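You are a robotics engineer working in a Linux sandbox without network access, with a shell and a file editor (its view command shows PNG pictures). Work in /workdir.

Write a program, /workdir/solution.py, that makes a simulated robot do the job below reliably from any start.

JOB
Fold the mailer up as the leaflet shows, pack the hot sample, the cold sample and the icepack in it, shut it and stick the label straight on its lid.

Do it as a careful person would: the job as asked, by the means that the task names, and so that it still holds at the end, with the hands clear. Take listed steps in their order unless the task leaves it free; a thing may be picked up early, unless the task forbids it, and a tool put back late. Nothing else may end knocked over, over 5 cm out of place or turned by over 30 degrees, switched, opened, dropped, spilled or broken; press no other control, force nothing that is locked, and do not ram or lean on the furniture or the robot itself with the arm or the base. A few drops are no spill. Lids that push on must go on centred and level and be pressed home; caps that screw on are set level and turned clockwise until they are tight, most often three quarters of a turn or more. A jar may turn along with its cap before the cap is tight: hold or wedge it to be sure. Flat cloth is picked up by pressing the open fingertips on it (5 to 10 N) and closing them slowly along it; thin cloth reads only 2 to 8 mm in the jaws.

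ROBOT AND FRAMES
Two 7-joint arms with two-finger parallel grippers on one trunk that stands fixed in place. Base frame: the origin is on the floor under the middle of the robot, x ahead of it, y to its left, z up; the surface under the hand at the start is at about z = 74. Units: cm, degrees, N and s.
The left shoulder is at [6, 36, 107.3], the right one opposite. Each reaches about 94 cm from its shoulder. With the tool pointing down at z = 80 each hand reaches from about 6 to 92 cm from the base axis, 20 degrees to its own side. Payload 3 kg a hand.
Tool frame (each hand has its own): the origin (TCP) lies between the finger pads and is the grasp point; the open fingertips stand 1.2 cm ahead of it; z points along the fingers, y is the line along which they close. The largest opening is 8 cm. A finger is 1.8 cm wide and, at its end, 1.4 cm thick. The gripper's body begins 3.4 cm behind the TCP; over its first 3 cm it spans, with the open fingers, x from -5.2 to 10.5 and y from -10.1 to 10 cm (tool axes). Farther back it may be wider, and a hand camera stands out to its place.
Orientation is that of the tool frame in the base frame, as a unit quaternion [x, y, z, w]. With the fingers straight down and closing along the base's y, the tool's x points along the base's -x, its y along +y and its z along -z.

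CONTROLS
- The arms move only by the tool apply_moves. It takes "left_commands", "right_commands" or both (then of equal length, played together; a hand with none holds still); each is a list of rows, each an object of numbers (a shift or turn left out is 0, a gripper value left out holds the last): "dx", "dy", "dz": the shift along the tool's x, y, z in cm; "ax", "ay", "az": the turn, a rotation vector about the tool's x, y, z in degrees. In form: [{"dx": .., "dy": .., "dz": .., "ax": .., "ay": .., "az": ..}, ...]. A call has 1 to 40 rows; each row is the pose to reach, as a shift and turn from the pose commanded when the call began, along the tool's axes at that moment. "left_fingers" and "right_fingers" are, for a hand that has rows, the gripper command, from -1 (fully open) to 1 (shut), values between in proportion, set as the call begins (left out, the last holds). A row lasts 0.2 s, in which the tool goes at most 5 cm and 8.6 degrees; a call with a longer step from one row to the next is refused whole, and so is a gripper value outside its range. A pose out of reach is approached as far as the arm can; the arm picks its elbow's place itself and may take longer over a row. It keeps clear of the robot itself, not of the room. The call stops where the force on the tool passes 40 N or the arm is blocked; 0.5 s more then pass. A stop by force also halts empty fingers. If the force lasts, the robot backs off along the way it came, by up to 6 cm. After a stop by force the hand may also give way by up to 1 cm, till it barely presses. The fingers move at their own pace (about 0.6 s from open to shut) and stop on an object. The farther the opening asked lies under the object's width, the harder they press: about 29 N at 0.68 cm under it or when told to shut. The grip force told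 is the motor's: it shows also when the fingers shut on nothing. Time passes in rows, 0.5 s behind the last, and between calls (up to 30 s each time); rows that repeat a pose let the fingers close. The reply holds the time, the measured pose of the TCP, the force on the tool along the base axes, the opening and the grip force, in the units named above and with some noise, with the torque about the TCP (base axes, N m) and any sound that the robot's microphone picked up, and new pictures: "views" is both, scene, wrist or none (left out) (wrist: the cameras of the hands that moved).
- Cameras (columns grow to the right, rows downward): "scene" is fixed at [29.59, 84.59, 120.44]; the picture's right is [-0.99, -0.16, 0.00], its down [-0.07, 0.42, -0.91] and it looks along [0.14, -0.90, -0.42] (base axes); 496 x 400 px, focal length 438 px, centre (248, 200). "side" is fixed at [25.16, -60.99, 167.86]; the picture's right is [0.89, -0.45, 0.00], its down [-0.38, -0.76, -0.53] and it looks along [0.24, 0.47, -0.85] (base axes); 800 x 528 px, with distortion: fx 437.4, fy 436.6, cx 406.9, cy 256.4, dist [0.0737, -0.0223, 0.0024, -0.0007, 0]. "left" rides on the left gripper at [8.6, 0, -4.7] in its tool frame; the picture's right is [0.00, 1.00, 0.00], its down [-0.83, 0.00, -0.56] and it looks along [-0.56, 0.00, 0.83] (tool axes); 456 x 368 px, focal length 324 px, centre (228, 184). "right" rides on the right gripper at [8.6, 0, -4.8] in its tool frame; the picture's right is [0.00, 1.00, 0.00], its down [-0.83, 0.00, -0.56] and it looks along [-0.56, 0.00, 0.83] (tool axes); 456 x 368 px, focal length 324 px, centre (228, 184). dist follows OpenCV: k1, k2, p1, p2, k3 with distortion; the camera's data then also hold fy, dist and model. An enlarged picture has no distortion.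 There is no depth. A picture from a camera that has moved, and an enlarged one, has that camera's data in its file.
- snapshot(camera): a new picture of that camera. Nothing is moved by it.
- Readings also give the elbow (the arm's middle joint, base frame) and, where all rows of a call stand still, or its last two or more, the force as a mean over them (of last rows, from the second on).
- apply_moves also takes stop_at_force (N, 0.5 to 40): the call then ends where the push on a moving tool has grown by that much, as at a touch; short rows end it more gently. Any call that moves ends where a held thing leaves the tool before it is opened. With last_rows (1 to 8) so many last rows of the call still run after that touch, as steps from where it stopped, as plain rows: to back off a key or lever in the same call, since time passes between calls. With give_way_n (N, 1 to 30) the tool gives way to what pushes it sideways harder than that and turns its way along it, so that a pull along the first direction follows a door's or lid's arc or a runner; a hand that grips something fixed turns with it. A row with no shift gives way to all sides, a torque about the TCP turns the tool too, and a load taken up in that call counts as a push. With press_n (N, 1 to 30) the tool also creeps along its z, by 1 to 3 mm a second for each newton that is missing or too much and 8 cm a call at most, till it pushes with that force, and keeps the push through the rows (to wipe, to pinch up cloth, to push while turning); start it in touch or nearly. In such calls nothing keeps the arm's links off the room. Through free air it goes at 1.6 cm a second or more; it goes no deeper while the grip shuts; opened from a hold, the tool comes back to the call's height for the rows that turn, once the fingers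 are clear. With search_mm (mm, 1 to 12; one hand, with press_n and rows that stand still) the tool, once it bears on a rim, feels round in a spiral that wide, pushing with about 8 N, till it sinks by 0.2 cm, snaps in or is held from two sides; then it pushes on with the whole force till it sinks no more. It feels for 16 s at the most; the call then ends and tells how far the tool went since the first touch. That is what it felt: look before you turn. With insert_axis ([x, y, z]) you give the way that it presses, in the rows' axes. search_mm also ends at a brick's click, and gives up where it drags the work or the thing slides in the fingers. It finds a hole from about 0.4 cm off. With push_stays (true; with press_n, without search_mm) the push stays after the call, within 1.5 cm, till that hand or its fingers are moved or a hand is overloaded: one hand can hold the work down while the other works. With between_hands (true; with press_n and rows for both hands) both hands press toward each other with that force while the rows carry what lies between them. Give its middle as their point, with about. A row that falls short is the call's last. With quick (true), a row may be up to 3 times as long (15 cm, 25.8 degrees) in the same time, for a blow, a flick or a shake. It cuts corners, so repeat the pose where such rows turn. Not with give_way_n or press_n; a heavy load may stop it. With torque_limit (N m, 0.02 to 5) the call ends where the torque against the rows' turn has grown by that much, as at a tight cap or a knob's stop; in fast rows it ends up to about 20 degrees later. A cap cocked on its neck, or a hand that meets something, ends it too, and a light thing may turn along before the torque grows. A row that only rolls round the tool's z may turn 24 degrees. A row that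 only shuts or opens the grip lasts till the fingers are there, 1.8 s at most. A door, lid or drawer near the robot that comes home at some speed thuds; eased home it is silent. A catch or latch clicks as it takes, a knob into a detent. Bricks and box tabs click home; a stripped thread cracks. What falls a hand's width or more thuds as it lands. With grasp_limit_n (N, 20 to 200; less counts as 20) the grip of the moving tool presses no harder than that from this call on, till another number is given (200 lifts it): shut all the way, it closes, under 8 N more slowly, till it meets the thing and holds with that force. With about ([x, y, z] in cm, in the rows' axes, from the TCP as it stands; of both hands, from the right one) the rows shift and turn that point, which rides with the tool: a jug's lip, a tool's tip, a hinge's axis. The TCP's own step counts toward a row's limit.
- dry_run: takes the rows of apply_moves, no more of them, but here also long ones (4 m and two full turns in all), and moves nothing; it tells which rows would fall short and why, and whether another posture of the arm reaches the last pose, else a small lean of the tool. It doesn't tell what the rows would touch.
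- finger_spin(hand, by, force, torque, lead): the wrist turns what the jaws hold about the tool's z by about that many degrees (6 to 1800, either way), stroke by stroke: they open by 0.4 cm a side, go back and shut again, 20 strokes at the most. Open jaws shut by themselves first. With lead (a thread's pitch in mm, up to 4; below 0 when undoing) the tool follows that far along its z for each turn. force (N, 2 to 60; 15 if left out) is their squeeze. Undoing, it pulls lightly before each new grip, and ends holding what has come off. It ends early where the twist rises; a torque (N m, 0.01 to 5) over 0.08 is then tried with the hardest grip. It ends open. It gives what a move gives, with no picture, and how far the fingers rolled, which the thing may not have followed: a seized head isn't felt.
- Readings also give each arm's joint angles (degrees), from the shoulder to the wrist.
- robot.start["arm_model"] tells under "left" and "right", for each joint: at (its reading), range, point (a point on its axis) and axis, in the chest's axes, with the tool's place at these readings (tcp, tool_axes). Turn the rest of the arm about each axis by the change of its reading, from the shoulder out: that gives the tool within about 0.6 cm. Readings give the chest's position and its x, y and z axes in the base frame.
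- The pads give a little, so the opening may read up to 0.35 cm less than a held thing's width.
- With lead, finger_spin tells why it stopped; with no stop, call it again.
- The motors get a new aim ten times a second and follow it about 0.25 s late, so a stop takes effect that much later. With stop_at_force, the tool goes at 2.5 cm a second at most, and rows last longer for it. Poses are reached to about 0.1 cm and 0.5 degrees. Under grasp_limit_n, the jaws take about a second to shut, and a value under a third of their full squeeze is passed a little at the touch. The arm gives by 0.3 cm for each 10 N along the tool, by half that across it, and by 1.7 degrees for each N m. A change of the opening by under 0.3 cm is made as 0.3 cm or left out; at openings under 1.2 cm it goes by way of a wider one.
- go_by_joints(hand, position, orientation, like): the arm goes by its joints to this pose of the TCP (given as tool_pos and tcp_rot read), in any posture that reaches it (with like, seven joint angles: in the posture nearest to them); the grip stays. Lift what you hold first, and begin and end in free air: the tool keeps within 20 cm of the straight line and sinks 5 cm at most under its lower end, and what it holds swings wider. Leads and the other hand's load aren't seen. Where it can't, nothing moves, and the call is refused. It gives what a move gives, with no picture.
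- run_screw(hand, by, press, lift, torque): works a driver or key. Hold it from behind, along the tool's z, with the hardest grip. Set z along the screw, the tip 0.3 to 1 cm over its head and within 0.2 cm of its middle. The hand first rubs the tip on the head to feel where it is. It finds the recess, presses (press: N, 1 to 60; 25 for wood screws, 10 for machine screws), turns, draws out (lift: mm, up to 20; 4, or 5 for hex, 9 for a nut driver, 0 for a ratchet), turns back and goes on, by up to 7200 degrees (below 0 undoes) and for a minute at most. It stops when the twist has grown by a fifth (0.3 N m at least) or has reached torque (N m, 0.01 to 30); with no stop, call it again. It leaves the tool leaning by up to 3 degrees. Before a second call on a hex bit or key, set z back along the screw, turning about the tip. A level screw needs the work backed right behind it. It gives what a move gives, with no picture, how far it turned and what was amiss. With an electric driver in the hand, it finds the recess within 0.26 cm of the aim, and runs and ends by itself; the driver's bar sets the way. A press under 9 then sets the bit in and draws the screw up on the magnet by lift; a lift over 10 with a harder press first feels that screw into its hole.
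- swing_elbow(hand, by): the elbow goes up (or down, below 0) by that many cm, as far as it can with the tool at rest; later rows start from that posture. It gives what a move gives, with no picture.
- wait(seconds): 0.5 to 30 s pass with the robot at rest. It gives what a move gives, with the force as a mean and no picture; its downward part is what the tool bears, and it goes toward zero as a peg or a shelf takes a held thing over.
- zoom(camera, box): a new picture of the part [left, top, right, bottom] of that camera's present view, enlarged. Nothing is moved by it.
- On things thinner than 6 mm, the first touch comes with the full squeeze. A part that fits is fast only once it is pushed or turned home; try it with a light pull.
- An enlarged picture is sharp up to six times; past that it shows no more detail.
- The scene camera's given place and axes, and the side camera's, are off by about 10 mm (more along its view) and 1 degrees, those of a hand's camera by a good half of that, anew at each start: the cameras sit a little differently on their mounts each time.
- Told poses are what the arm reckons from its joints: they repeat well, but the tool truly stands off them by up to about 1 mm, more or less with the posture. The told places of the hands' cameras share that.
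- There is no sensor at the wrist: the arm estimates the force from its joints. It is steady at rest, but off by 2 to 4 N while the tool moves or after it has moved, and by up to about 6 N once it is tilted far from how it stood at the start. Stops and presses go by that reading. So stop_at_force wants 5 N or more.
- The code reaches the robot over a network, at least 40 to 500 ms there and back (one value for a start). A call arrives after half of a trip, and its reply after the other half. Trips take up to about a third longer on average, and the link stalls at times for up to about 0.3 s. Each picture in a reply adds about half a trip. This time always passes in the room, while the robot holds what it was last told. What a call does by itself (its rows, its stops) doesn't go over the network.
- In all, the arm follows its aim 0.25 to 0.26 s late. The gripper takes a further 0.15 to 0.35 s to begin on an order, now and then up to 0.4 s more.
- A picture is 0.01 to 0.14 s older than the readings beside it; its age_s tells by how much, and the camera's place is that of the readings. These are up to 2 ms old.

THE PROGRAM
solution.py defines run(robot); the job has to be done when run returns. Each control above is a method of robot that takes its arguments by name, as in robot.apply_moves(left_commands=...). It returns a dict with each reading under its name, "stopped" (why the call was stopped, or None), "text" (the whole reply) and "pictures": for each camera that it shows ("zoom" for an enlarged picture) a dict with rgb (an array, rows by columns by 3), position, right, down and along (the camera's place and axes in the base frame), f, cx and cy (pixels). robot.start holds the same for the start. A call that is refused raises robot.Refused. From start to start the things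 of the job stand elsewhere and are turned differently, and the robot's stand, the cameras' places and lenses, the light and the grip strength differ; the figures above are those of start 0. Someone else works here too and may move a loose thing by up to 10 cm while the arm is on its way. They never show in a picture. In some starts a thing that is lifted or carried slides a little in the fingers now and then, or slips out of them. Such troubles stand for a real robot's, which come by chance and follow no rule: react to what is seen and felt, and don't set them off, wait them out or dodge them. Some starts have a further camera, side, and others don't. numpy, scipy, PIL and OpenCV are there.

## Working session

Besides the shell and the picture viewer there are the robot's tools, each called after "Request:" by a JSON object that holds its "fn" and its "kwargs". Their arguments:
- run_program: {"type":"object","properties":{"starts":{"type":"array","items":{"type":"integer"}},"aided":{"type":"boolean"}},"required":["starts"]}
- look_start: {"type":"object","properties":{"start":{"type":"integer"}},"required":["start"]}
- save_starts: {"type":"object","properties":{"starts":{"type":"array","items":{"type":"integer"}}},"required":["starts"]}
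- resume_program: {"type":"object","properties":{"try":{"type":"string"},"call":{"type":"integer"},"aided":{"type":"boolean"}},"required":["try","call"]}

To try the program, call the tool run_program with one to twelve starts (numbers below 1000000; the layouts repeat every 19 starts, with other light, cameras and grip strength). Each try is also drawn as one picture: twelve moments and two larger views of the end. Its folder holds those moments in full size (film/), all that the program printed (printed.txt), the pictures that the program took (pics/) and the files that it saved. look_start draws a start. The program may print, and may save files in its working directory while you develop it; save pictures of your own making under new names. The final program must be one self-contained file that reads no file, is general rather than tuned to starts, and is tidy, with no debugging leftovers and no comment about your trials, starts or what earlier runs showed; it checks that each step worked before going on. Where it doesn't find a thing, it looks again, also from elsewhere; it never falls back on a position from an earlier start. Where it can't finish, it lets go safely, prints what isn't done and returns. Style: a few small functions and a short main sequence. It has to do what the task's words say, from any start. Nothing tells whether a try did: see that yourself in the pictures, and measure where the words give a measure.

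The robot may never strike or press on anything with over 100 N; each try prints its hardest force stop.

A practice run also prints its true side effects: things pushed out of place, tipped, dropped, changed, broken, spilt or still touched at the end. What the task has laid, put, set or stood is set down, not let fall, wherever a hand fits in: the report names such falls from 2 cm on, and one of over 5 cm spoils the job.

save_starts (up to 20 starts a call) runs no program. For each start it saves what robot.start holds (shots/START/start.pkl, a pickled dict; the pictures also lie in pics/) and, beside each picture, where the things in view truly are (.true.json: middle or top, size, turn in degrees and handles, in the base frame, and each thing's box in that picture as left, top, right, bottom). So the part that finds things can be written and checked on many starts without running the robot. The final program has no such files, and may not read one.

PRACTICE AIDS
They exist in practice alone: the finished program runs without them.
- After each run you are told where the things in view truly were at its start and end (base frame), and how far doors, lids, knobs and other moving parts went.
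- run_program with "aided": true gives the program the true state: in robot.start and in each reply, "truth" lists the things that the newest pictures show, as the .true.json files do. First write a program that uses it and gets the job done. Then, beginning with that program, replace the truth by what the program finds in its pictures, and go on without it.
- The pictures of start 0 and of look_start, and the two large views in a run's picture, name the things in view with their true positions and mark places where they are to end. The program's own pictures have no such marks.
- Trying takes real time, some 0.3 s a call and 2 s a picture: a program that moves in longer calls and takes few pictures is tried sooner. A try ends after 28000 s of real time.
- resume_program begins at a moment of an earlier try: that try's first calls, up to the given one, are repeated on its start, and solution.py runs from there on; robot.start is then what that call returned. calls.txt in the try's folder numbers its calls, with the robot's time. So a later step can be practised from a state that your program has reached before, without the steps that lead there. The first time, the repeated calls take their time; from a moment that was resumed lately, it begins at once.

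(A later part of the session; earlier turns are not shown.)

View /tmp/m_side0.jpg

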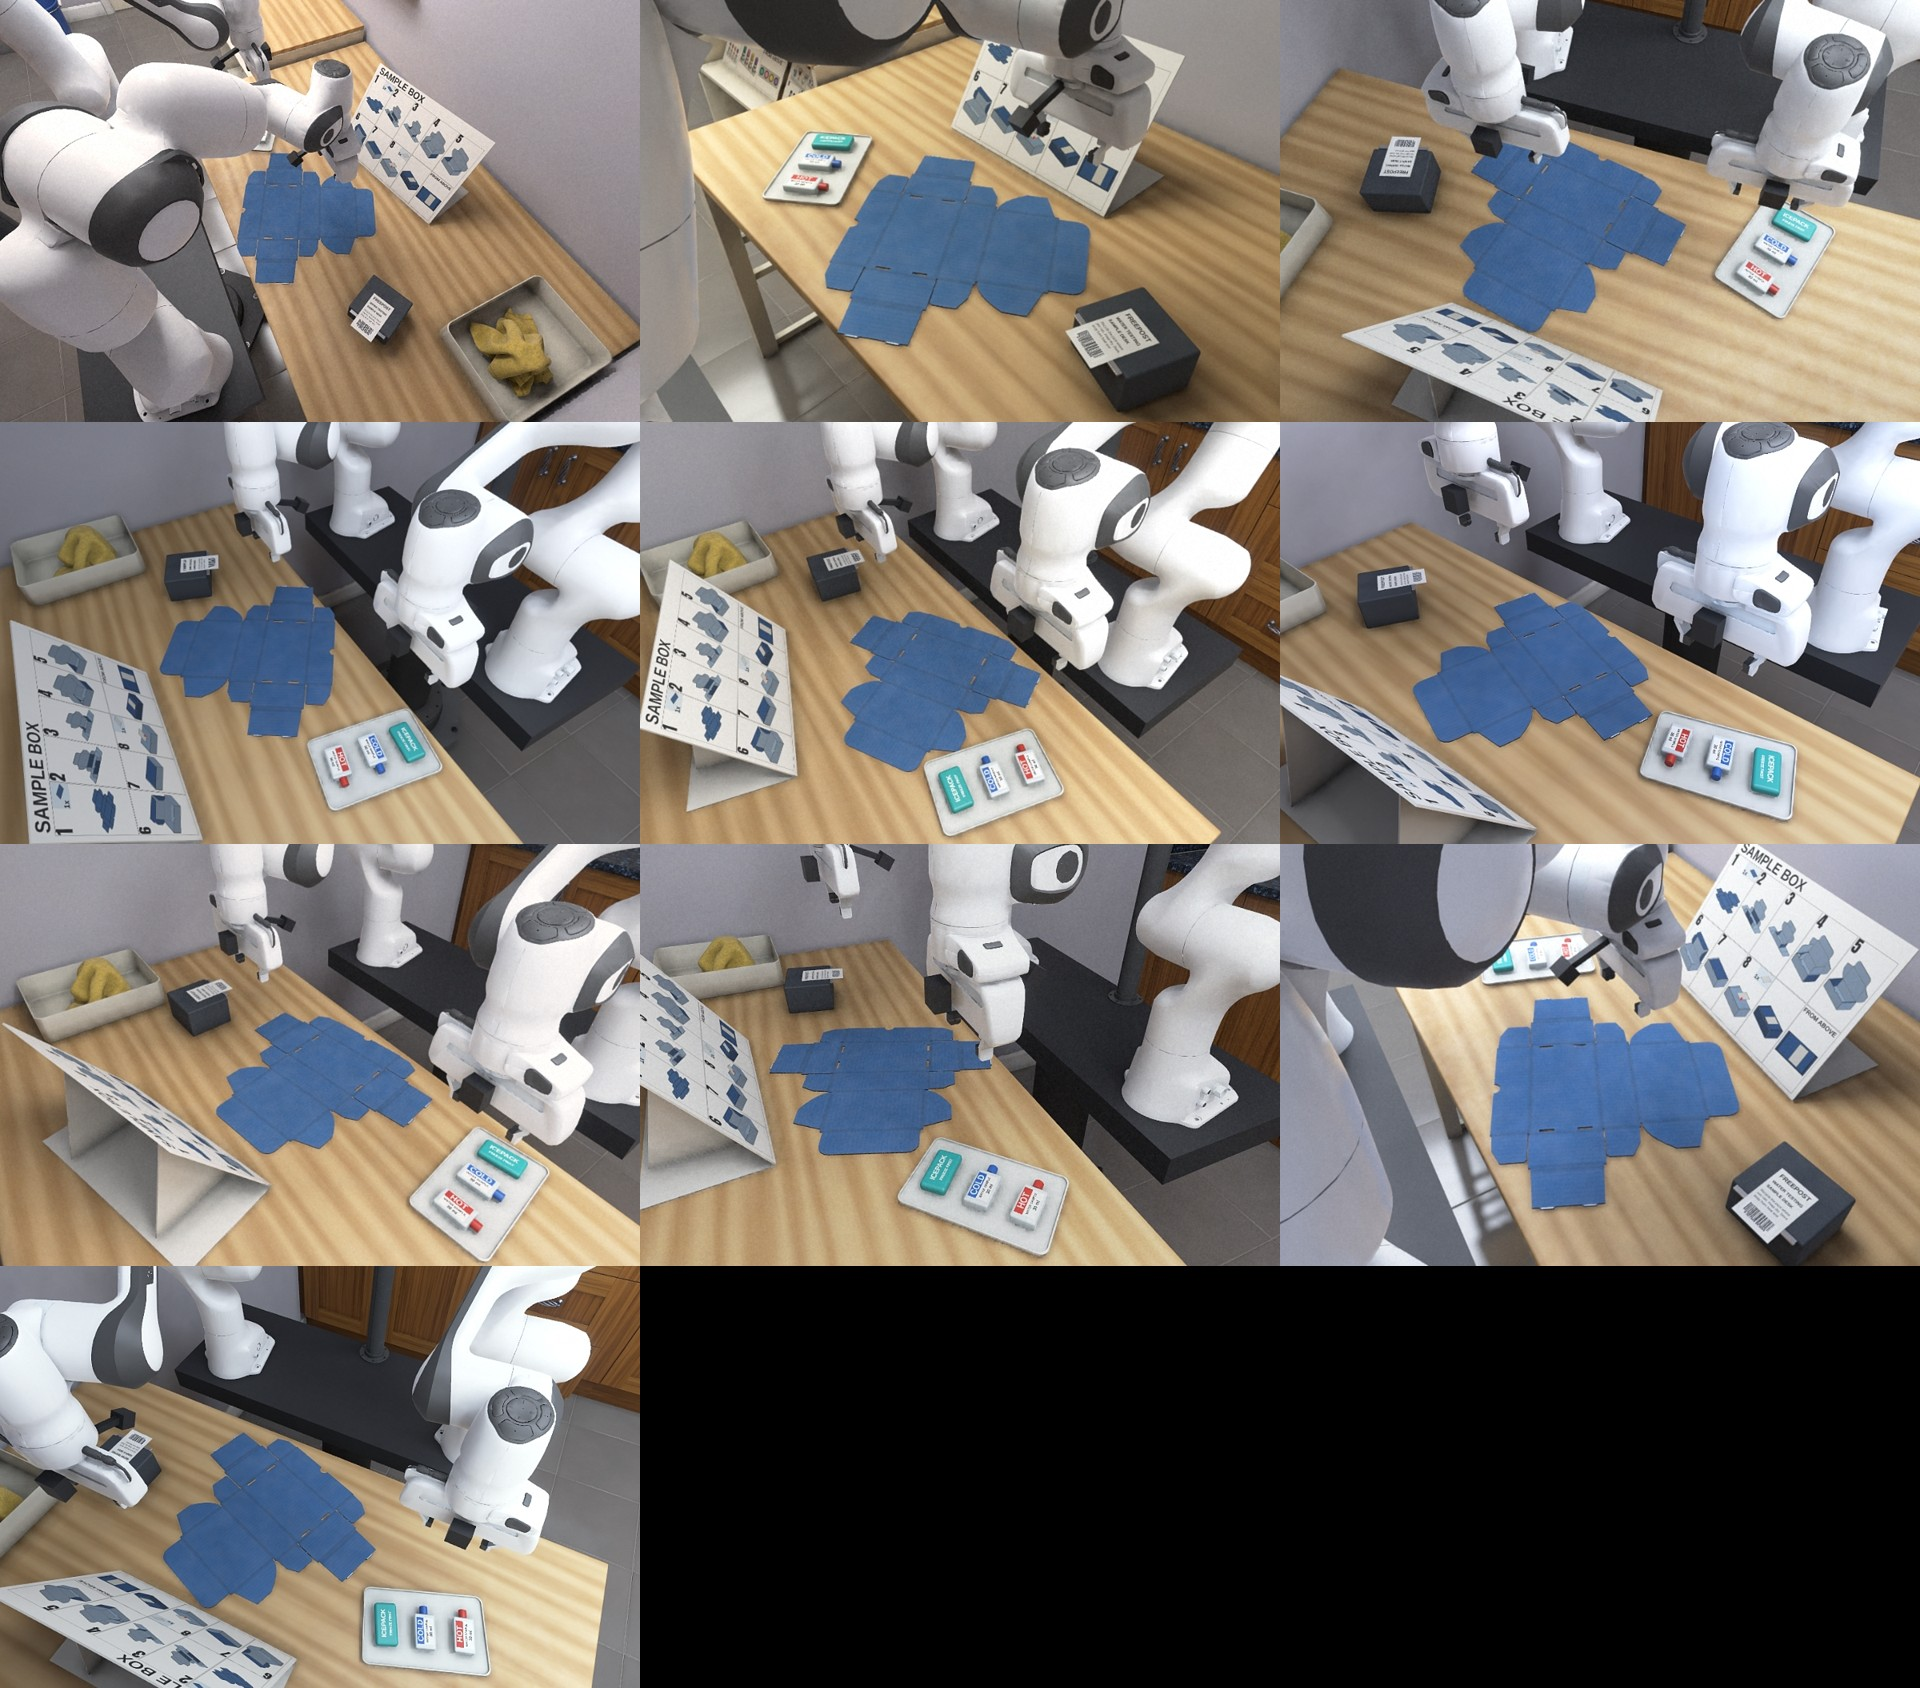

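View /tmp/m_scene0.jpg

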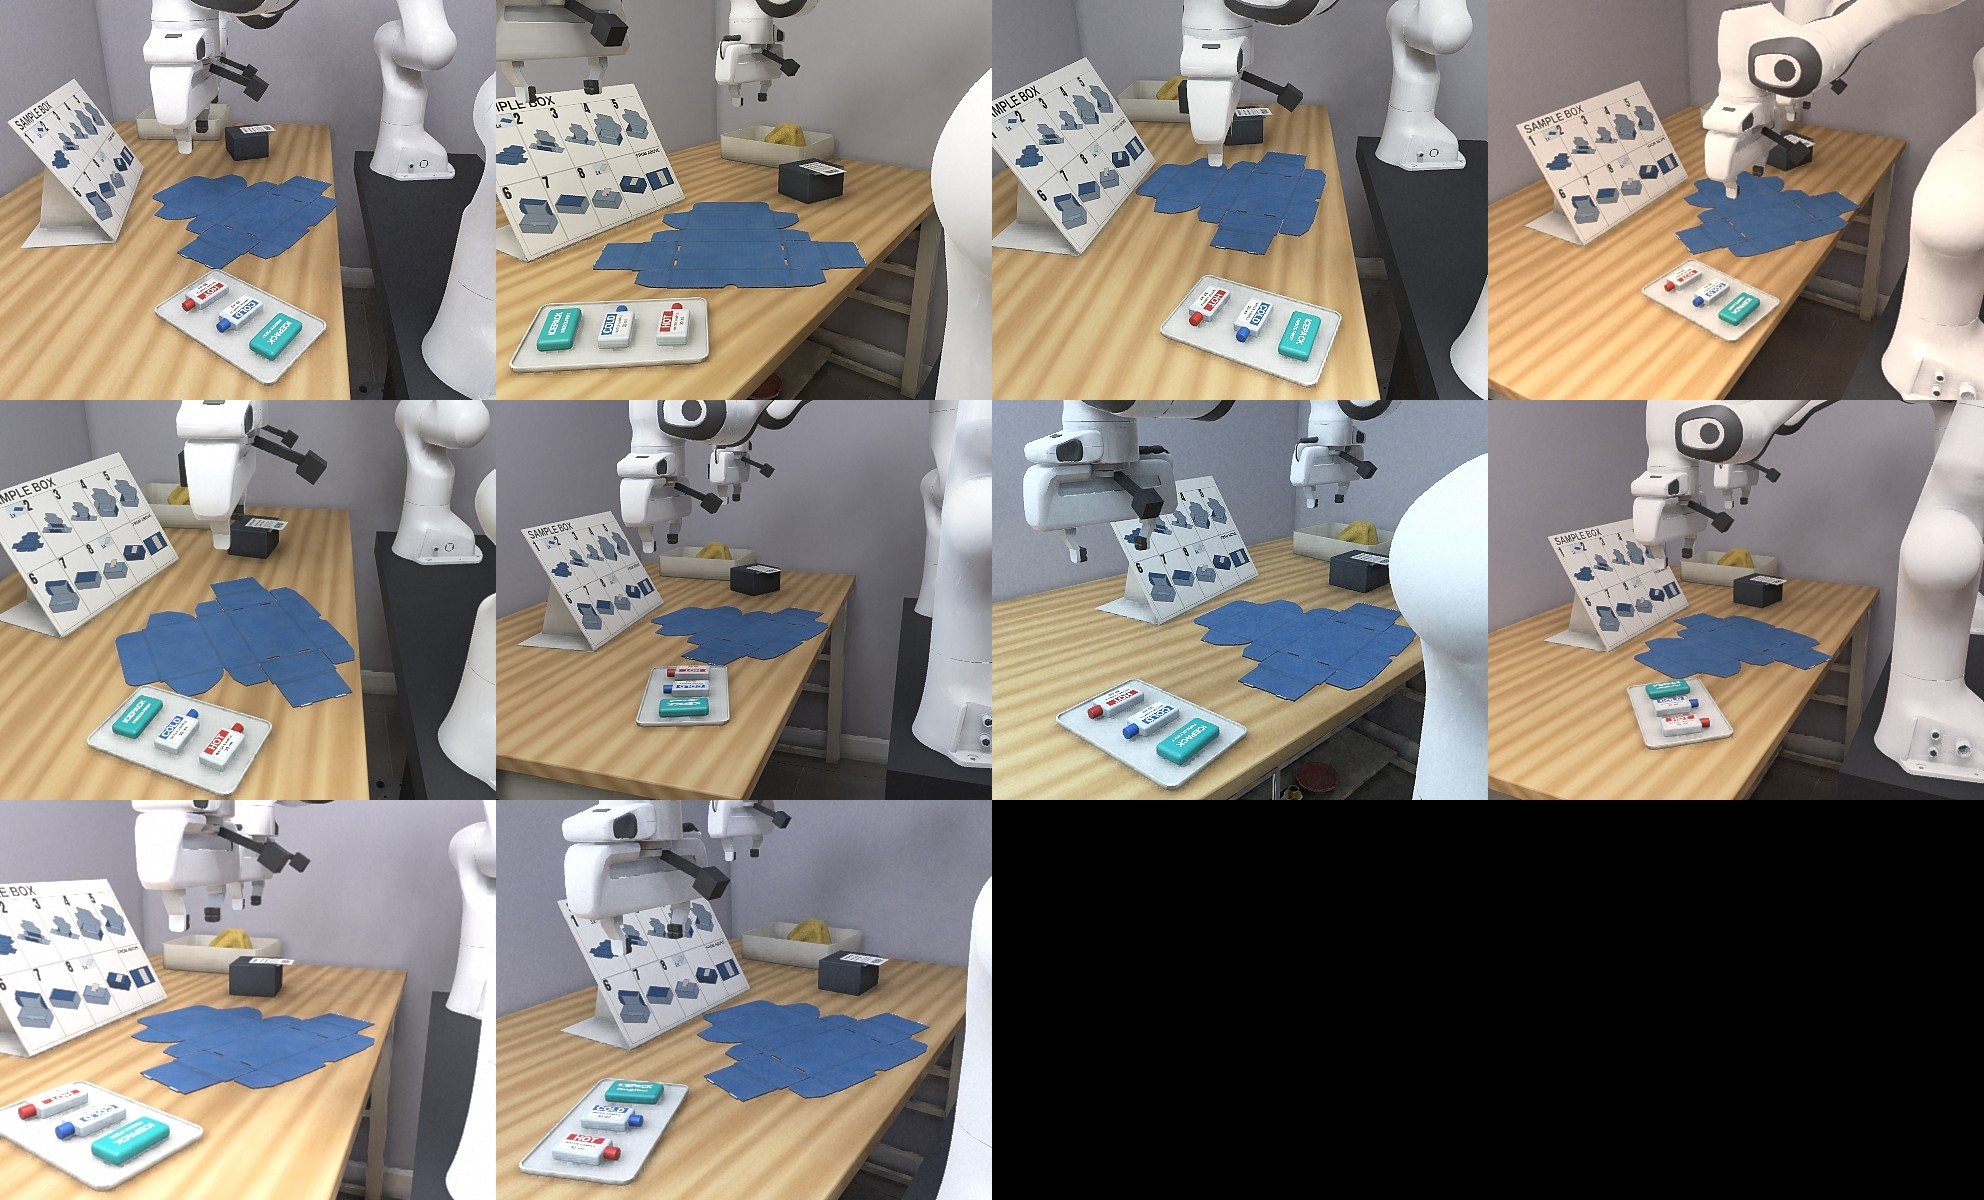

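View /tmp/m_side1.jpg

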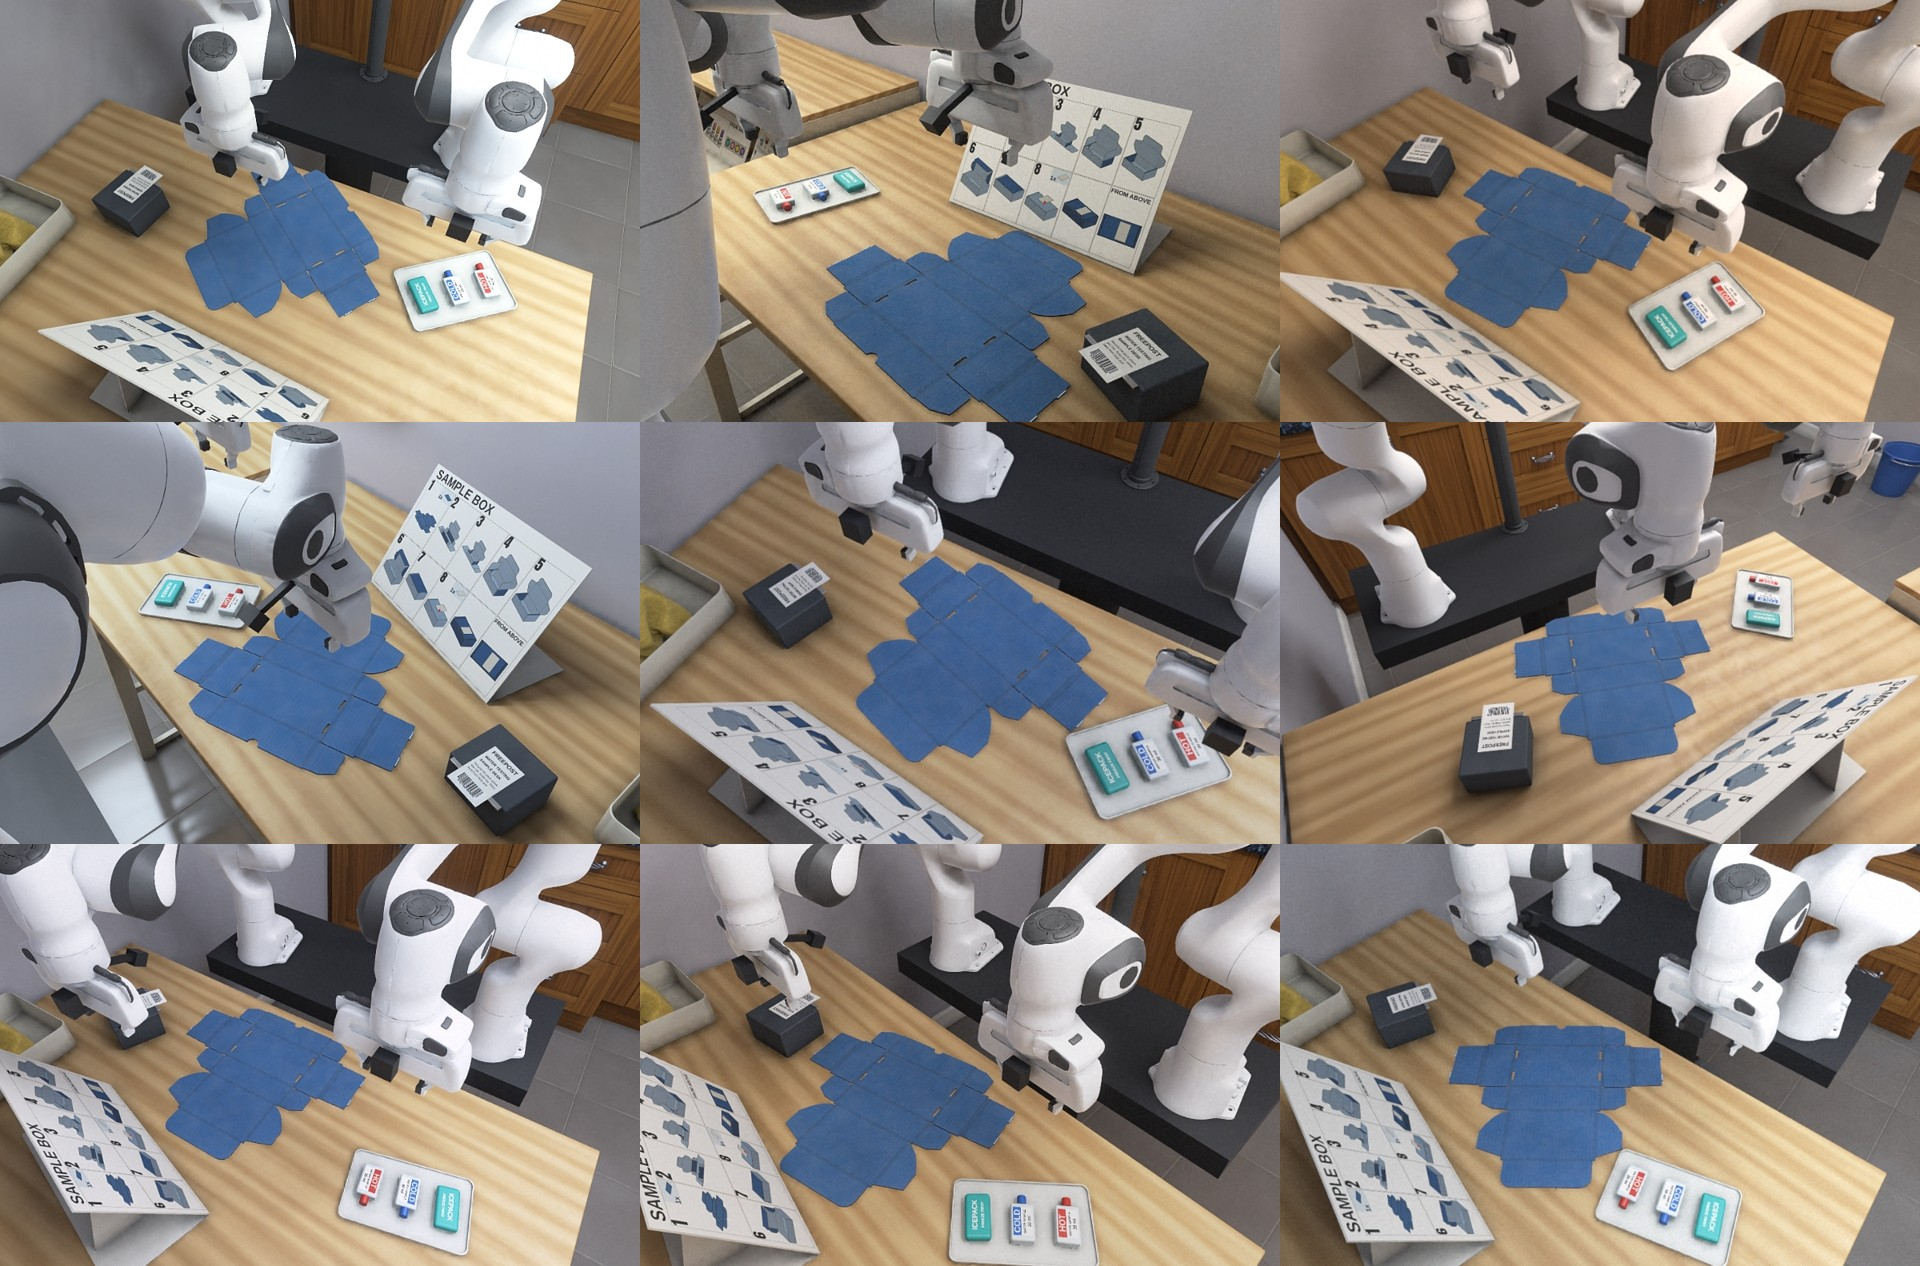

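```bash
cd /workdir; python3 - <<'E'
import json,glob,numpy as np
# part geometry in the mailer's own frame: u across (toward the lid), v along (to the left)
acc={}
for i in range(19):
    th={}
    for f in glob.glob(f'shots/{i}/pics/*.true.json'):
        for t in json.load(open(f))['things']: th[t['name']]=t
    m=th['mailer']; a=np.radians(m['yaw']+90); c=np.array(m['centre'][:2])
    R=np.array([[np.cos(a),np.sin(a)],[-np.sin(a),np.cos(a)]])
    for n,t in th.items():
        if 'pivot' in t:
            d=acc.setdefault(n,{'c':[],'p':[],'a':[],'h':[],'so':t['shut_open']})
            d['c'].append(R@(np.array(t['centre'][:2])-c)); d['p'].append(R@(np.array(t['pivot'][:2])-c)); d['a'].append(R@np.array(t['axis'][:2]))
            if 'handles' in t: d['h'].append(R@(np.array(t['handles'][0][:2])-c))
np.set_printoptions(precision=2,suppress=True)
for n,d in sorted(acc.items()):
    print(f"{n:28s}",len(d['c']),'c',np.mean(d['c'],0),'piv',np.mean(d['p'],0),'ax',np.mean(d['a'],0),'h',np.mean(d['h'],0) if d['h'] else None,d['so'])
E
cat > solution.py <<'E'
import numpy as np
def run(robot):
    s=robot.start
    robot.zoom(camera='side',box=[440,70,640,290])
    robot.zoom(camera='side',box=[280,170,490,370])
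    robot.zoom(camera='side',box=[420,330,530,440])
    robot.zoom(camera='scene',box=[0,70,160,260])
    robot.zoom(camera='right',box=[80,220,270,368])
    robot.zoom(camera='right',box=[260,220,456,368])
E
```

```text
mailer back wall             16 c [ 9.06 -0.04] piv [ 5.9  -0.01] ax [-0. -1.] h None [90.0, 0.0]
mailer front wall            5 c [-9.02 -0.03] piv [-5.9  -0.02] ax [0. 1.] h None [90.0, 0.0]
mailer left back ear         10 c [ 8.96 12.6 ] piv [9.16 9.98] ax [ 1. -0.] h [ 8.56 14.66] [90.0, 0.0]
mailer left front ear        5 c [-8.88 12.6 ] piv [-9.13  9.99] ax [1. 0.] h [-8.52 14.63] [90.0, 0.0]
mailer left inner wall       12 c [ 0.09 20.39] piv [ 0.06 17.29] ax [ 1. -0.] h [ 0.08 22.72] [90.0, 0.0]
mailer left lid wing         8 c [18.05 11.44] piv [17.8   9.13] ax [ 1. -0.] h [19.27 13.71] [90.0, 0.0]
mailer left outer wall       5 c [ 0.05 13.46] piv [ 0.04 10.3 ] ax [ 1. -0.] h None [90.0, 0.0]
mailer left wall top         10 c [ 0.07 16.97] piv [ 0.07 16.61] ax [ 1. -0.] h None [90.0, 0.0]
mailer lid                   13 c [17.94 -0.05] piv [12.2  -0.04] ax [-0. -1.] h None [90.0, 0.0]
mailer right back ear        18 c [  8.88 -12.65] piv [  9.08 -10.02] ax [-1.  0.] h [  8.5  -14.72] [90.0, 0.0]
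mailer right front ear       7 c [ -8.93 -12.6 ] piv [-9.17 -9.95] ax [-1.  0.] h [ -8.57 -14.69] [90.0, 0.0]
mailer right inner wall      8 c [ -0.03 -20.42] piv [ -0.04 -17.34] ax [-1.  0.] h [ -0.04 -22.76] [90.0, 0.0]
mailer right lid wing        15 c [ 17.97 -11.59] piv [17.77 -9.25] ax [-1.  0.] h [ 19.18 -13.87] [90.0, 0.0]
mailer right outer wall      13 c [ -0.01 -13.5 ] piv [ -0.   -10.33] ax [-1.  0.] h None [90.0, 0.0]
mailer right wall top        9 c [ -0.04 -16.99] piv [ -0.05 -16.64] ax [-1.  0.] h None [90.0, 0.0]
mailer tuck flap             10 c [26.46 -0.15] piv [23.66 -0.12] ax [-0. -1.] h [28.47 -0.15] [90.0, 0.0]
```

Request:
{"fn": "run_program", "kwargs": {"starts": [0], "aided": true}}

```text
start 0: the program ran to its end; ended at 4 s after 6 calls; force stops 0; side effects: none; picture: runs/002_start0/film.png
truly, at the start (base frame, cm): mailer middle [39.8, -4.2, 74.1], turned -117.0 degrees; hot sample middle [46.4, 27.9, 75.2], turned 55.0 degrees; mailer inside top [40.1, -4.4, 74.3], turned -117.0 degrees; cold sample middle [40.1, 31.9, 75.2], turned 58.0 degrees; icepack middle [33.7, 35.8, 75.2], turned 61.0 degrees; label middle [46.7, -46.4, 81.5], turned -66.0 degrees; mailer lid middle [55.7, -12.5, 74.1], turned to -0.0 degrees (shut 90.0, open 0.0); mailer back wall middle [47.8, -8.4, 74.1], turned to -0.0 degrees (shut 90.0, open 0.0); mailer tuck flap middle [63.2, -16.4, 74.1], turned to -0.0 degrees (shut 90.0, open 0.0); mailer left lid wing middle [61.1, -2.3, 74.1], turned to 0.0 degrees (shut 90.0, open 0.0); mailer right lid wing middle [50.4, -22.7, 74.1], turned to 0.0 degrees (shut 90.0, open 0.0); mailer left back ear middle [53.5, 2.9, 74.1], turned to 0.0 degrees (shut 90.0, open 0.0); mailer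 right back ear middle [41.8, -19.5, 74.1], turned to 0.0 degrees (shut 90.0, open 0.0); sample tray middle [40.1, 31.9, 74.4], turned 58.0 degrees; mailer left inner wall middle [49.2, 13.9, 74.1], turned to 0.0 degrees (shut 90.0, open 0.0); mailer left wall top middle [47.6, 10.9, 74.1], turned to 0.0 degrees (shut 90.0, open 0.0)
truly, at the end (base frame, cm): mailer middle [39.8, -4.2, 74.1], turned -117.0 degrees; hot sample middle [46.4, 27.9, 75.2], turned 55.0 degrees; mailer inside top [40.1, -4.4, 74.3], turned -117.0 degrees; cold sample middle [40.1, 31.9, 75.2], turned 58.0 degrees; icepack middle [33.7, 35.8, 75.2], turned 61.0 degrees; label middle [46.7, -46.4, 81.5], turned -66.0 degrees; mailer lid middle [55.7, -12.5, 74.1], turned to -0.0 degrees (shut 90.0, open 0.0); mailer back wall middle [47.8, -8.4, 74.1], turned to -0.0 degrees (shut 90.0, open 0.0); mailer tuck flap middle [63.2, -16.4, 74.1], turned to -0.0 degrees (shut 90.0, open 0.0); mailer left lid wing middle [61.1, -2.3, 74.1], turned to 0.0 degrees (shut 90.0, open 0.0); mailer right lid wing middle [50.4, -22.7, 74.1], turned to 0.0 degrees (shut 90.0, open 0.0); mailer left back ear middle [53.5, 2.9, 74.1], turned to 0.0 degrees (shut 90.0, open 0.0); mailer right back ear middle [41.8, -19.5, 74.1], turned to 0.0 degrees (shut 90.0, open 0.0); sample tray middle [40.1, 31.9, 74.4], turned 58.0 degrees; mailer left inner wall middle [49.2, 13.9, 74.1], turned to 0.0 degrees (shut 90.0, open 0.0); mailer left wall top middle [47.6, 10.9, 74.1], turned to 0.0 degrees (shut 90.0, open 0.0)
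truly, parts that move: mailer lid turns from 90 (shut) to 0 (open) degrees: -0 at the start, -0 to -0 on the way, -0 at the end; mailer back wall turns from 90 (shut) to 0 (open) degrees: -0 at the start, -0 to -0 on the way, -0 at the end; mailer tuck flap turns from 90 (shut) to 0 (open) degrees: -0 at the start, -0 to -0 on the way, -0 at the end; mailer left lid wing turns from 90 (shut) to 0 (open) degrees: 0 at the start, 0 to 0 on the way, 0 at the end; mailer right lid wing turns from 90 (shut) to 0 (open) degrees: 0 at the start, 0 to 0 on the way, 0 at the end; mailer left back ear turns from 90 (shut) to 0 (open) degrees: 0 at the start, 0 to 0 on the way, 0 at the end; mailer right back ear turns from 90 (shut) to 0 (open) degrees: 0 at the start, 0 to 0 on the way, 0 at the end; mailer left inner wall turns from 90 (shut) to 0 (open) degrees: 0 at the start, 0 to 0 on the way, 0 at the end
```

```bash
cd /workdir; ls -R runs | head -50; cat runs/002_start0/calls.txt; ls pics; python3 - <<'E'
from PIL import Image
import glob
fs=sorted(glob.glob('runs/002_start0/pics/*zoom*.png'))
for f in fs: print(f,Image.open(f).size)
E
```

```text
runs:
002_start0

runs/002_start0:
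calls.txt
film
film.png
pics
printed.txt
solution.py

runs/002_start0/film:
00_0s.png
01_0s.png
02_0s.png
03_0s.png
04_0s.png
05_0s.png
06_4s.png
07_4s.png
08_4s.png
09_4s.png
10_4s.png
11_4s.png

runs/002_start0/pics:
000_left.json
000_left.png
000_right.json
000_right.png
000_scene.json
000_scene.png
000_side.json
000_side.png
001_zoom.json
001_zoom.png
002_zoom.json
002_zoom.png
003_zoom.json
003_zoom.png
004_zoom.json
004_zoom.png
005_zoom.json
005_zoom.png
006_zoom.json
006_zoom.png
1 0.2 s zoom
2 0.8 s zoom
3 1.4 s zoom
4 2.0 s zoom
5 2.6 s zoom
6 3.2 s zoom
runs/002_start0/pics/001_zoom.png (800, 525)
runs/002_start0/pics/002_zoom.png (800, 525)
runs/002_start0/pics/003_zoom.png (800, 525)
runs/002_start0/pics/004_zoom.png (496, 400)
runs/002_start0/pics/005_zoom.png (456, 368)
runs/002_start0/pics/006_zoom.png (456, 368)
```

View /workdir/runs/002_start0/pics/001_zoom.png

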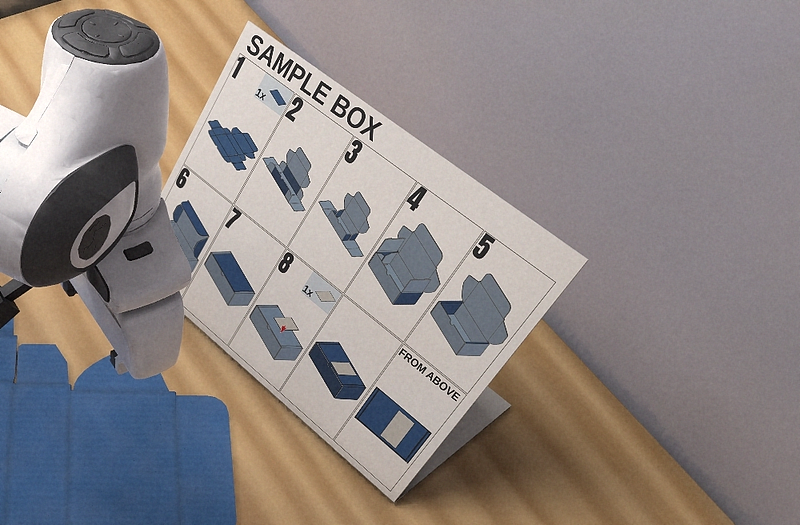

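View /workdir/runs/002_start0/pics/002_zoom.png

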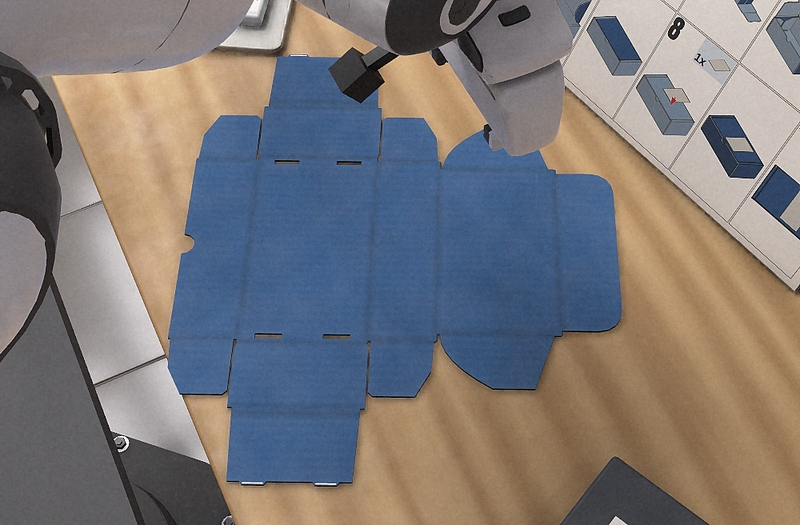

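View /workdir/runs/002_start0/pics/003_zoom.png

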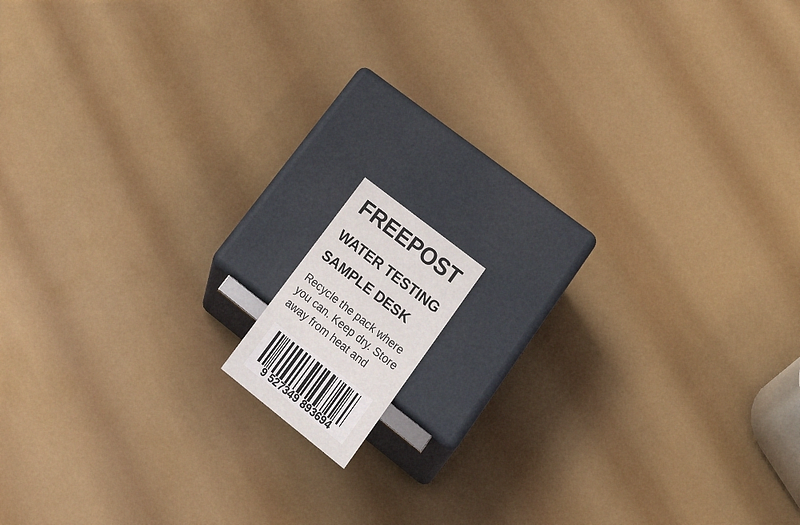

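```bash
mkdir -p /workdir/dev; cd /workdir; cat > dev/lib0.py <<'E'
import numpy as np
from scipy.spatial.transform import Rotation as Rot, Slerp
np.set_printoptions(precision=2,suppress=True,linewidth=200)
def unit(v):
    v=np.asarray(v,float); return v/np.linalg.norm(v)
def frame(z,x=None,y=None):
    z=unit(z)
    if x is not None:
        x=unit(np.asarray(x,float)-z*np.dot(x,z)); y=np.cross(z,x)
    else:
        y=unit(np.asarray(y,float)-z*np.dot(y,z)); x=np.cross(y,z)
    return np.column_stack([x,y,z])
class Bot:
    def __init__(s,robot):
        s.r=robot; s.last=robot.start
        s.cmd={h:s.meas(h) for h in('left','right')}
    def meas(s,h):
        return np.array(s.last[h+'_tool_pos'],float),Rot.from_quat(s.last[h+'_tcp_rot']).as_matrix()
    def go(s,left=None,right=None,step=4.0,turn=8.0,minrows=1,**kw):
        """paths: list of (p,R) waypoints"""
        paths={h:p for h,p in(('left',left),('right',right)) if p is not None}
        n=max(len(p) for p in paths.values())
        for h in paths: paths[h]=[s.cmd[h]]+list(paths[h])+[paths[h][-1]]*(n-len(paths[h]))
        rows={h:[] for h in paths}
        for i in range(n):
            k=minrows
            for h,P in paths.items():
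                k=max(k,int(np.ceil(np.linalg.norm(np.subtract(P[i+1][0],P[i][0]))/step)),int(np.ceil(np.degrees(Rot.from_matrix(P[i][1].T@P[i+1][1]).magnitude())/turn)))
            for h,P in paths.items():
                rv=Rot.from_matrix(P[i][1].T@P[i+1][1]).as_rotvec()
                for j in range(1,k+1):
                    t=j/k
                    rows[h].append((np.array(P[i][0])*(1-t)+np.array(P[i+1][0])*t,P[i][1]@Rot.from_rotvec(rv*t).as_matrix()))
        N=len(next(iter(rows.values())))
        views=kw.pop('views',None)
        for a in range(0,N,40):
            args=dict(kw)
            if views and a+40>=N: args['views']=views
            for h in rows:
                p0,R0=s.cmd[h]; L=[]
                for p,R in rows[h][a:a+40]:
                    d=R0.T@(p-p0); w=np.degrees(Rot.from_matrix(R0.T@R).as_rotvec())
                    L.append(dict(zip(('dx','dy','dz','ax','ay','az'),map(float,[*d,*w]))))
                args[h+'_commands']=L
            s.last=s.r.apply_moves(**args)
            for h in rows: s.cmd[h]=rows[h][a:a+40][-1]
            if s.last['stopped']:
                print('STOPPED',s.last['stopped'])
                for h in rows: s.cmd[h]=s.meas(h)
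                break
        for h in rows:
            e=np.linalg.norm(s.meas(h)[0]-s.cmd[h][0])
            if e>0.4: print('off',h,round(e,2),s.meas(h)[0],s.cmd[h][0])
        return s.last
E
cat dev/lib0.py > solution.py; cat >> solution.py <<'E'
def run(robot):
    b=Bot(robot)
    print([t for t in robot.start['truth']][:3])
    D=frame([0,0,-1],x=[-1,0,0])
    b.go(left=[([40,40,110],D)],right=[([45,-8,105],D)])
    R=frame([0.3,0,-1],x=[-1,0,0])
    r=b.go(right=[([47,-6,105],R)],views='wrist')
    print(r['text']); print(r.keys())
    for j in range(2):
        for i in range(3):
            robot.zoom(camera='right',box=[30+i*130,90+j*110,190+i*130,220+j*110])
    # look straight down on the blank
    R=frame([-0.56,0,-0.83],x=[-1,0,0])
    r=b.go(right=[([40,-8,110],R)],views='both')
    r=b.go(right=[([30,-4,95],R)],views='wrist')
    print(r['text'])
    for box in ([0,0,228,184],[228,0,456,184],[0,184,228,368],[228,184,456,368]): robot.zoom(camera='right',box=box)
E
```

```text
(no output)
```

Request:
{"fn": "run_program", "kwargs": {"starts": [0], "aided": true}}

```text
start 0: the program ran to its end; ended at 14 s after 14 calls; force stops 0; side effects: none; picture: runs/003_start0/film.png
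truly, at the start (base frame, cm): mailer middle [39.8, -4.2, 74.1], turned -117.0 degrees; hot sample middle [46.4, 27.9, 75.2], turned 55.0 degrees; mailer inside top [40.1, -4.4, 74.3], turned -117.0 degrees; cold sample middle [40.1, 31.9, 75.2], turned 58.0 degrees; icepack middle [33.7, 35.8, 75.2], turned 61.0 degrees; label middle [46.7, -46.4, 81.5], turned -66.0 degrees; mailer lid middle [55.7, -12.5, 74.1], turned to -0.0 degrees (shut 90.0, open 0.0); mailer back wall middle [47.8, -8.4, 74.1], turned to -0.0 degrees (shut 90.0, open 0.0); mailer tuck flap middle [63.2, -16.4, 74.1], turned to -0.0 degrees (shut 90.0, open 0.0); mailer left lid wing middle [61.1, -2.3, 74.1], turned to 0.0 degrees (shut 90.0, open 0.0); mailer right lid wing middle [50.4, -22.7, 74.1], turned to 0.0 degrees (shut 90.0, open 0.0); mailer left back ear middle [53.5, 2.9, 74.1], turned to 0.0 degrees (shut 90.0, open 0.0); mailer right back ear middle [41.8, -19.5, 74.1], turned to 0.0 degrees (shut 90.0, open 0.0); sample tray middle [40.1, 31.9, 74.4], turned 58.0 degrees; mailer left inner wall middle [49.2, 13.9, 74.1], turned to 0.0 degrees (shut 90.0, open 0.0); mailer left wall top middle [47.6, 10.9, 74.1], turned to 0.0 degrees (shut 90.0, open 0.0)
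truly, at the end (base frame, cm): mailer middle [39.8, -4.2, 74.1], turned -117.0 degrees; hot sample middle [46.4, 27.9, 75.2], turned 55.0 degrees; mailer inside top [40.1, -4.4, 74.3], turned -117.0 degrees; cold sample middle [40.1, 31.9, 75.2], turned 58.0 degrees; icepack middle [33.7, 35.8, 75.2], turned 61.0 degrees; label middle [46.7, -46.4, 81.5], turned -66.0 degrees; mailer front wall middle [31.7, 0.0, 74.1], turned to 0.0 degrees (shut 90.0, open 0.0); mailer right front ear middle [26.0, -11.3, 74.1], turned to -0.0 degrees (shut 90.0, open 0.0); mailer right outer wall middle [33.5, -16.2, 74.1], turned to -0.0 degrees (shut 90.0, open 0.0); mailer right wall top middle [31.9, -19.3, 74.1], turned to 0.0 degrees (shut 90.0, open 0.0); mailer left front ear middle [37.7, 11.1, 74.1], turned to -0.0 degrees (shut 90.0, open 0.0); mailer right inner wall middle [30.3, -22.3, 74.1], turned to 0.0 degrees (shut 90.0, open 0.0); mailer back wall middle [47.8, -8.4, 74.1], turned to -0.0 degrees (shut 90.0, open 0.0); mailer right back ear middle [41.8, -19.5, 74.1], turned to 0.0 degrees (shut 90.0, open 0.0); mailer left outer wall middle [46.0, 7.8, 74.1], turned to -0.0 degrees (shut 90.0, open 0.0); mailer left wall top middle [47.6, 10.9, 74.1], turned to 0.0 degrees (shut 90.0, open 0.0)
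truly, parts that move: mailer lid turns from 90 (shut) to 0 (open) degrees: -0 at the start, -0 to -0 on the way, -0 at the end; mailer back wall turns from 90 (shut) to 0 (open) degrees: -0 at the start, -0 to -0 on the way, -0 at the end; mailer tuck flap turns from 90 (shut) to 0 (open) degrees: -0 at the start, -0 to -0 on the way, -0 at the end; mailer left lid wing turns from 90 (shut) to 0 (open) degrees: 0 at the start, 0 to 0 on the way, 0 at the end; mailer right lid wing turns from 90 (shut) to 0 (open) degrees: 0 at the start, 0 to 0 on the way, 0 at the end; mailer left back ear turns from 90 (shut) to 0 (open) degrees: 0 at the start, 0 to 0 on the way, 0 at the end; mailer right back ear turns from 90 (shut) to 0 (open) degrees: 0 at the start, 0 to 0 on the way, 0 at the end; mailer left inner wall turns from 90 (shut) to 0 (open) degrees: 0 at the start, 0 to 0 on the way, 0 at the end
[{'name': 'mailer', 'centre': [39.8, -4.2, 74.1], 'size': [20.6, 11.8, 0.3], 'yaw': -117.0, 'tilt': 0, 'foot_top_z': [74.0, 74.3]}, {'name': 'hot sample', 'centre': [46.4, 27.9, 75.2], 'size': [8.2, 4.0, 1.7], 'yaw': 55.0, 'tilt': 0, 'foot_top_z': [74.4, 76.1]}, {'name': 'mailer inside', 'top': [40.1, -4.4, 74.3], 'size': [16.2, 9.1], 'yaw': -117.0}]
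time_s: 3.2
left_tool_pos: [39.98, 39.98, 109.97]
left_tcp_rot: [0.0, 1.0, 0.0, 0.0]
left_wrist_force: [0.8, 0.1, 0.7]
left_wrist_torque: [-0.03, 0.19, 0.02]
left_opening: 8.01
left_gripper_force: 0.1
left_joint angles: [-0.6, -38.9, -5.4, 150.3, -3.6, 68.5, -3.4]
left_elbow: [-7.5, 36.59, 137.1]
right_tool_pos: [46.98, -6.06, 104.96]
right_tcp_rot: [0.002, 0.99, -0.002, 0.144]
right_wrist_force: [1.9, -1.7, -1.2]
right_wrist_torque: [-0.06, 0.16, 0.02]
right_opening: 8.01
right_gripper_force: 0.0
right_joint angles: [24.8, -11.2, 13.3, 138.4, -12.1, 40.2, 46.8]
right_elbow: [6.8, -33.59, 139.9]
right joints allow a turn about the tool's z of: [120.0, -260.0]
chest position: [0.0, 0.0, 107.3]
chest axes: [[1.0, 0.0, 0.0], [0.0, 1.0, 0.0], [0.0, 0.0, 1.0]]
dict_keys(['stopped', 'text', 'time_s', 'left_tool_pos', 'left_tcp_rot', 'left_wrist_force', 'left_wrist_torque', 'left_opening', 'left_gripper_force', 'left_joint angles', 'left_elbow', 'right_tool_pos', 'right_tcp_rot', 'right_wrist_force', 'right_wrist_torque', 'right_opening', 'right_gripper_force', 'right_joint angles', 'right_elbow', "right joints allow a turn about the tool's z of", 'chest position', 'chest axes', 'truth', 'pictures'])
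time_s: 11.5
left_tool_pos: [39.99, 39.97, 109.97]
left_tcp_rot: [0.0, 1.0, 0.0, 0.0]
left_wrist_force: [0.7, 0.1, 1.2]
left_wrist_torque: [-0.03, 0.12, -0.02]
left_opening: 8.01
left_gripper_force: 0.1
left_joint angles: [-0.6, -38.9, -5.4, 150.3, -3.6, 68.5, -3.4]
left_elbow: [-7.49, 36.59, 137.1]
right_tool_pos: [29.96, -3.98, 95.02]
right_tcp_rot: [-0.003, 0.956, -0.001, -0.293]
right_wrist_force: [-0.3, 0.2, 1.4]
right_wrist_torque: [-0.06, -0.1, 0.09]
right_opening: 8.01
right_gripper_force: 0.1
right_joint angles: [31.0, -0.3, 12.4, 137.3, 24.0, 70.9, 29.5]
right_elbow: [11.89, -30.41, 138.9]
right joints allow a turn about the tool's z of: [80.0, -230.0]
chest position: [0.0, -0.02, 107.3]
chest axes: [[1.0, 0.0, 0.0], [0.0, 1.0, 0.0002], [0.0, -0.0002, 1.0]]
```

```bash
cd /workdir; cat > dev/mont.py <<'E'
import sys,glob
from PIL import Image,ImageDraw
def mont(fs,out,cols=3,W=None):
    ims=[Image.open(f).convert('RGB') for f in fs]
    if W is None: W=max(i.size[0] for i in ims)
    ims=[i.resize((W,int(i.size[1]*W/i.size[0])),Image.LANCZOS) if i.size[0]!=W else i for i in ims]
    H=max(i.size[1] for i in ims)
    M=Image.new('RGB',(W*cols,H*((len(ims)+cols-1)//cols)))
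    for k,(f,i) in enumerate(zip(fs,ims)):
        d=ImageDraw.Draw(i); t=f.split('/')[-1][:-4]; d.rectangle([0,0,6*len(t)+4,12],fill='black'); d.text((2,0),t,fill='yellow')
        M.paste(i,(k%cols*W,k//cols*H))
    M.save(out,quality=88)
if __name__=='__main__':
    mont(sys.argv[4:],sys.argv[1],int(sys.argv[2]),int(sys.argv[3]) or None)
E
ls runs/003_start0/pics/*.png; python3 dev/mont.py /tmp/a.jpg 3 600 runs/003_start0/pics/00[3-8]_zoom.png
```

```text
runs/003_start0/pics/000_left.png
runs/003_start0/pics/000_right.png
runs/003_start0/pics/000_scene.png
runs/003_start0/pics/000_side.png
runs/003_start0/pics/002_right.png
runs/003_start0/pics/003_zoom.png
runs/003_start0/pics/004_zoom.png
runs/003_start0/pics/005_zoom.png
runs/003_start0/pics/006_zoom.png
runs/003_start0/pics/008_zoom.png
runs/003_start0/pics/009_zoom.png
runs/003_start0/pics/010_right.png
runs/003_start0/pics/010_scene.png
runs/003_start0/pics/011_right.png
runs/003_start0/pics/012_zoom.png
runs/003_start0/pics/013_zoom.png
runs/003_start0/pics/014_zoom.png
runs/003_start0/pics/015_zoom.png
```

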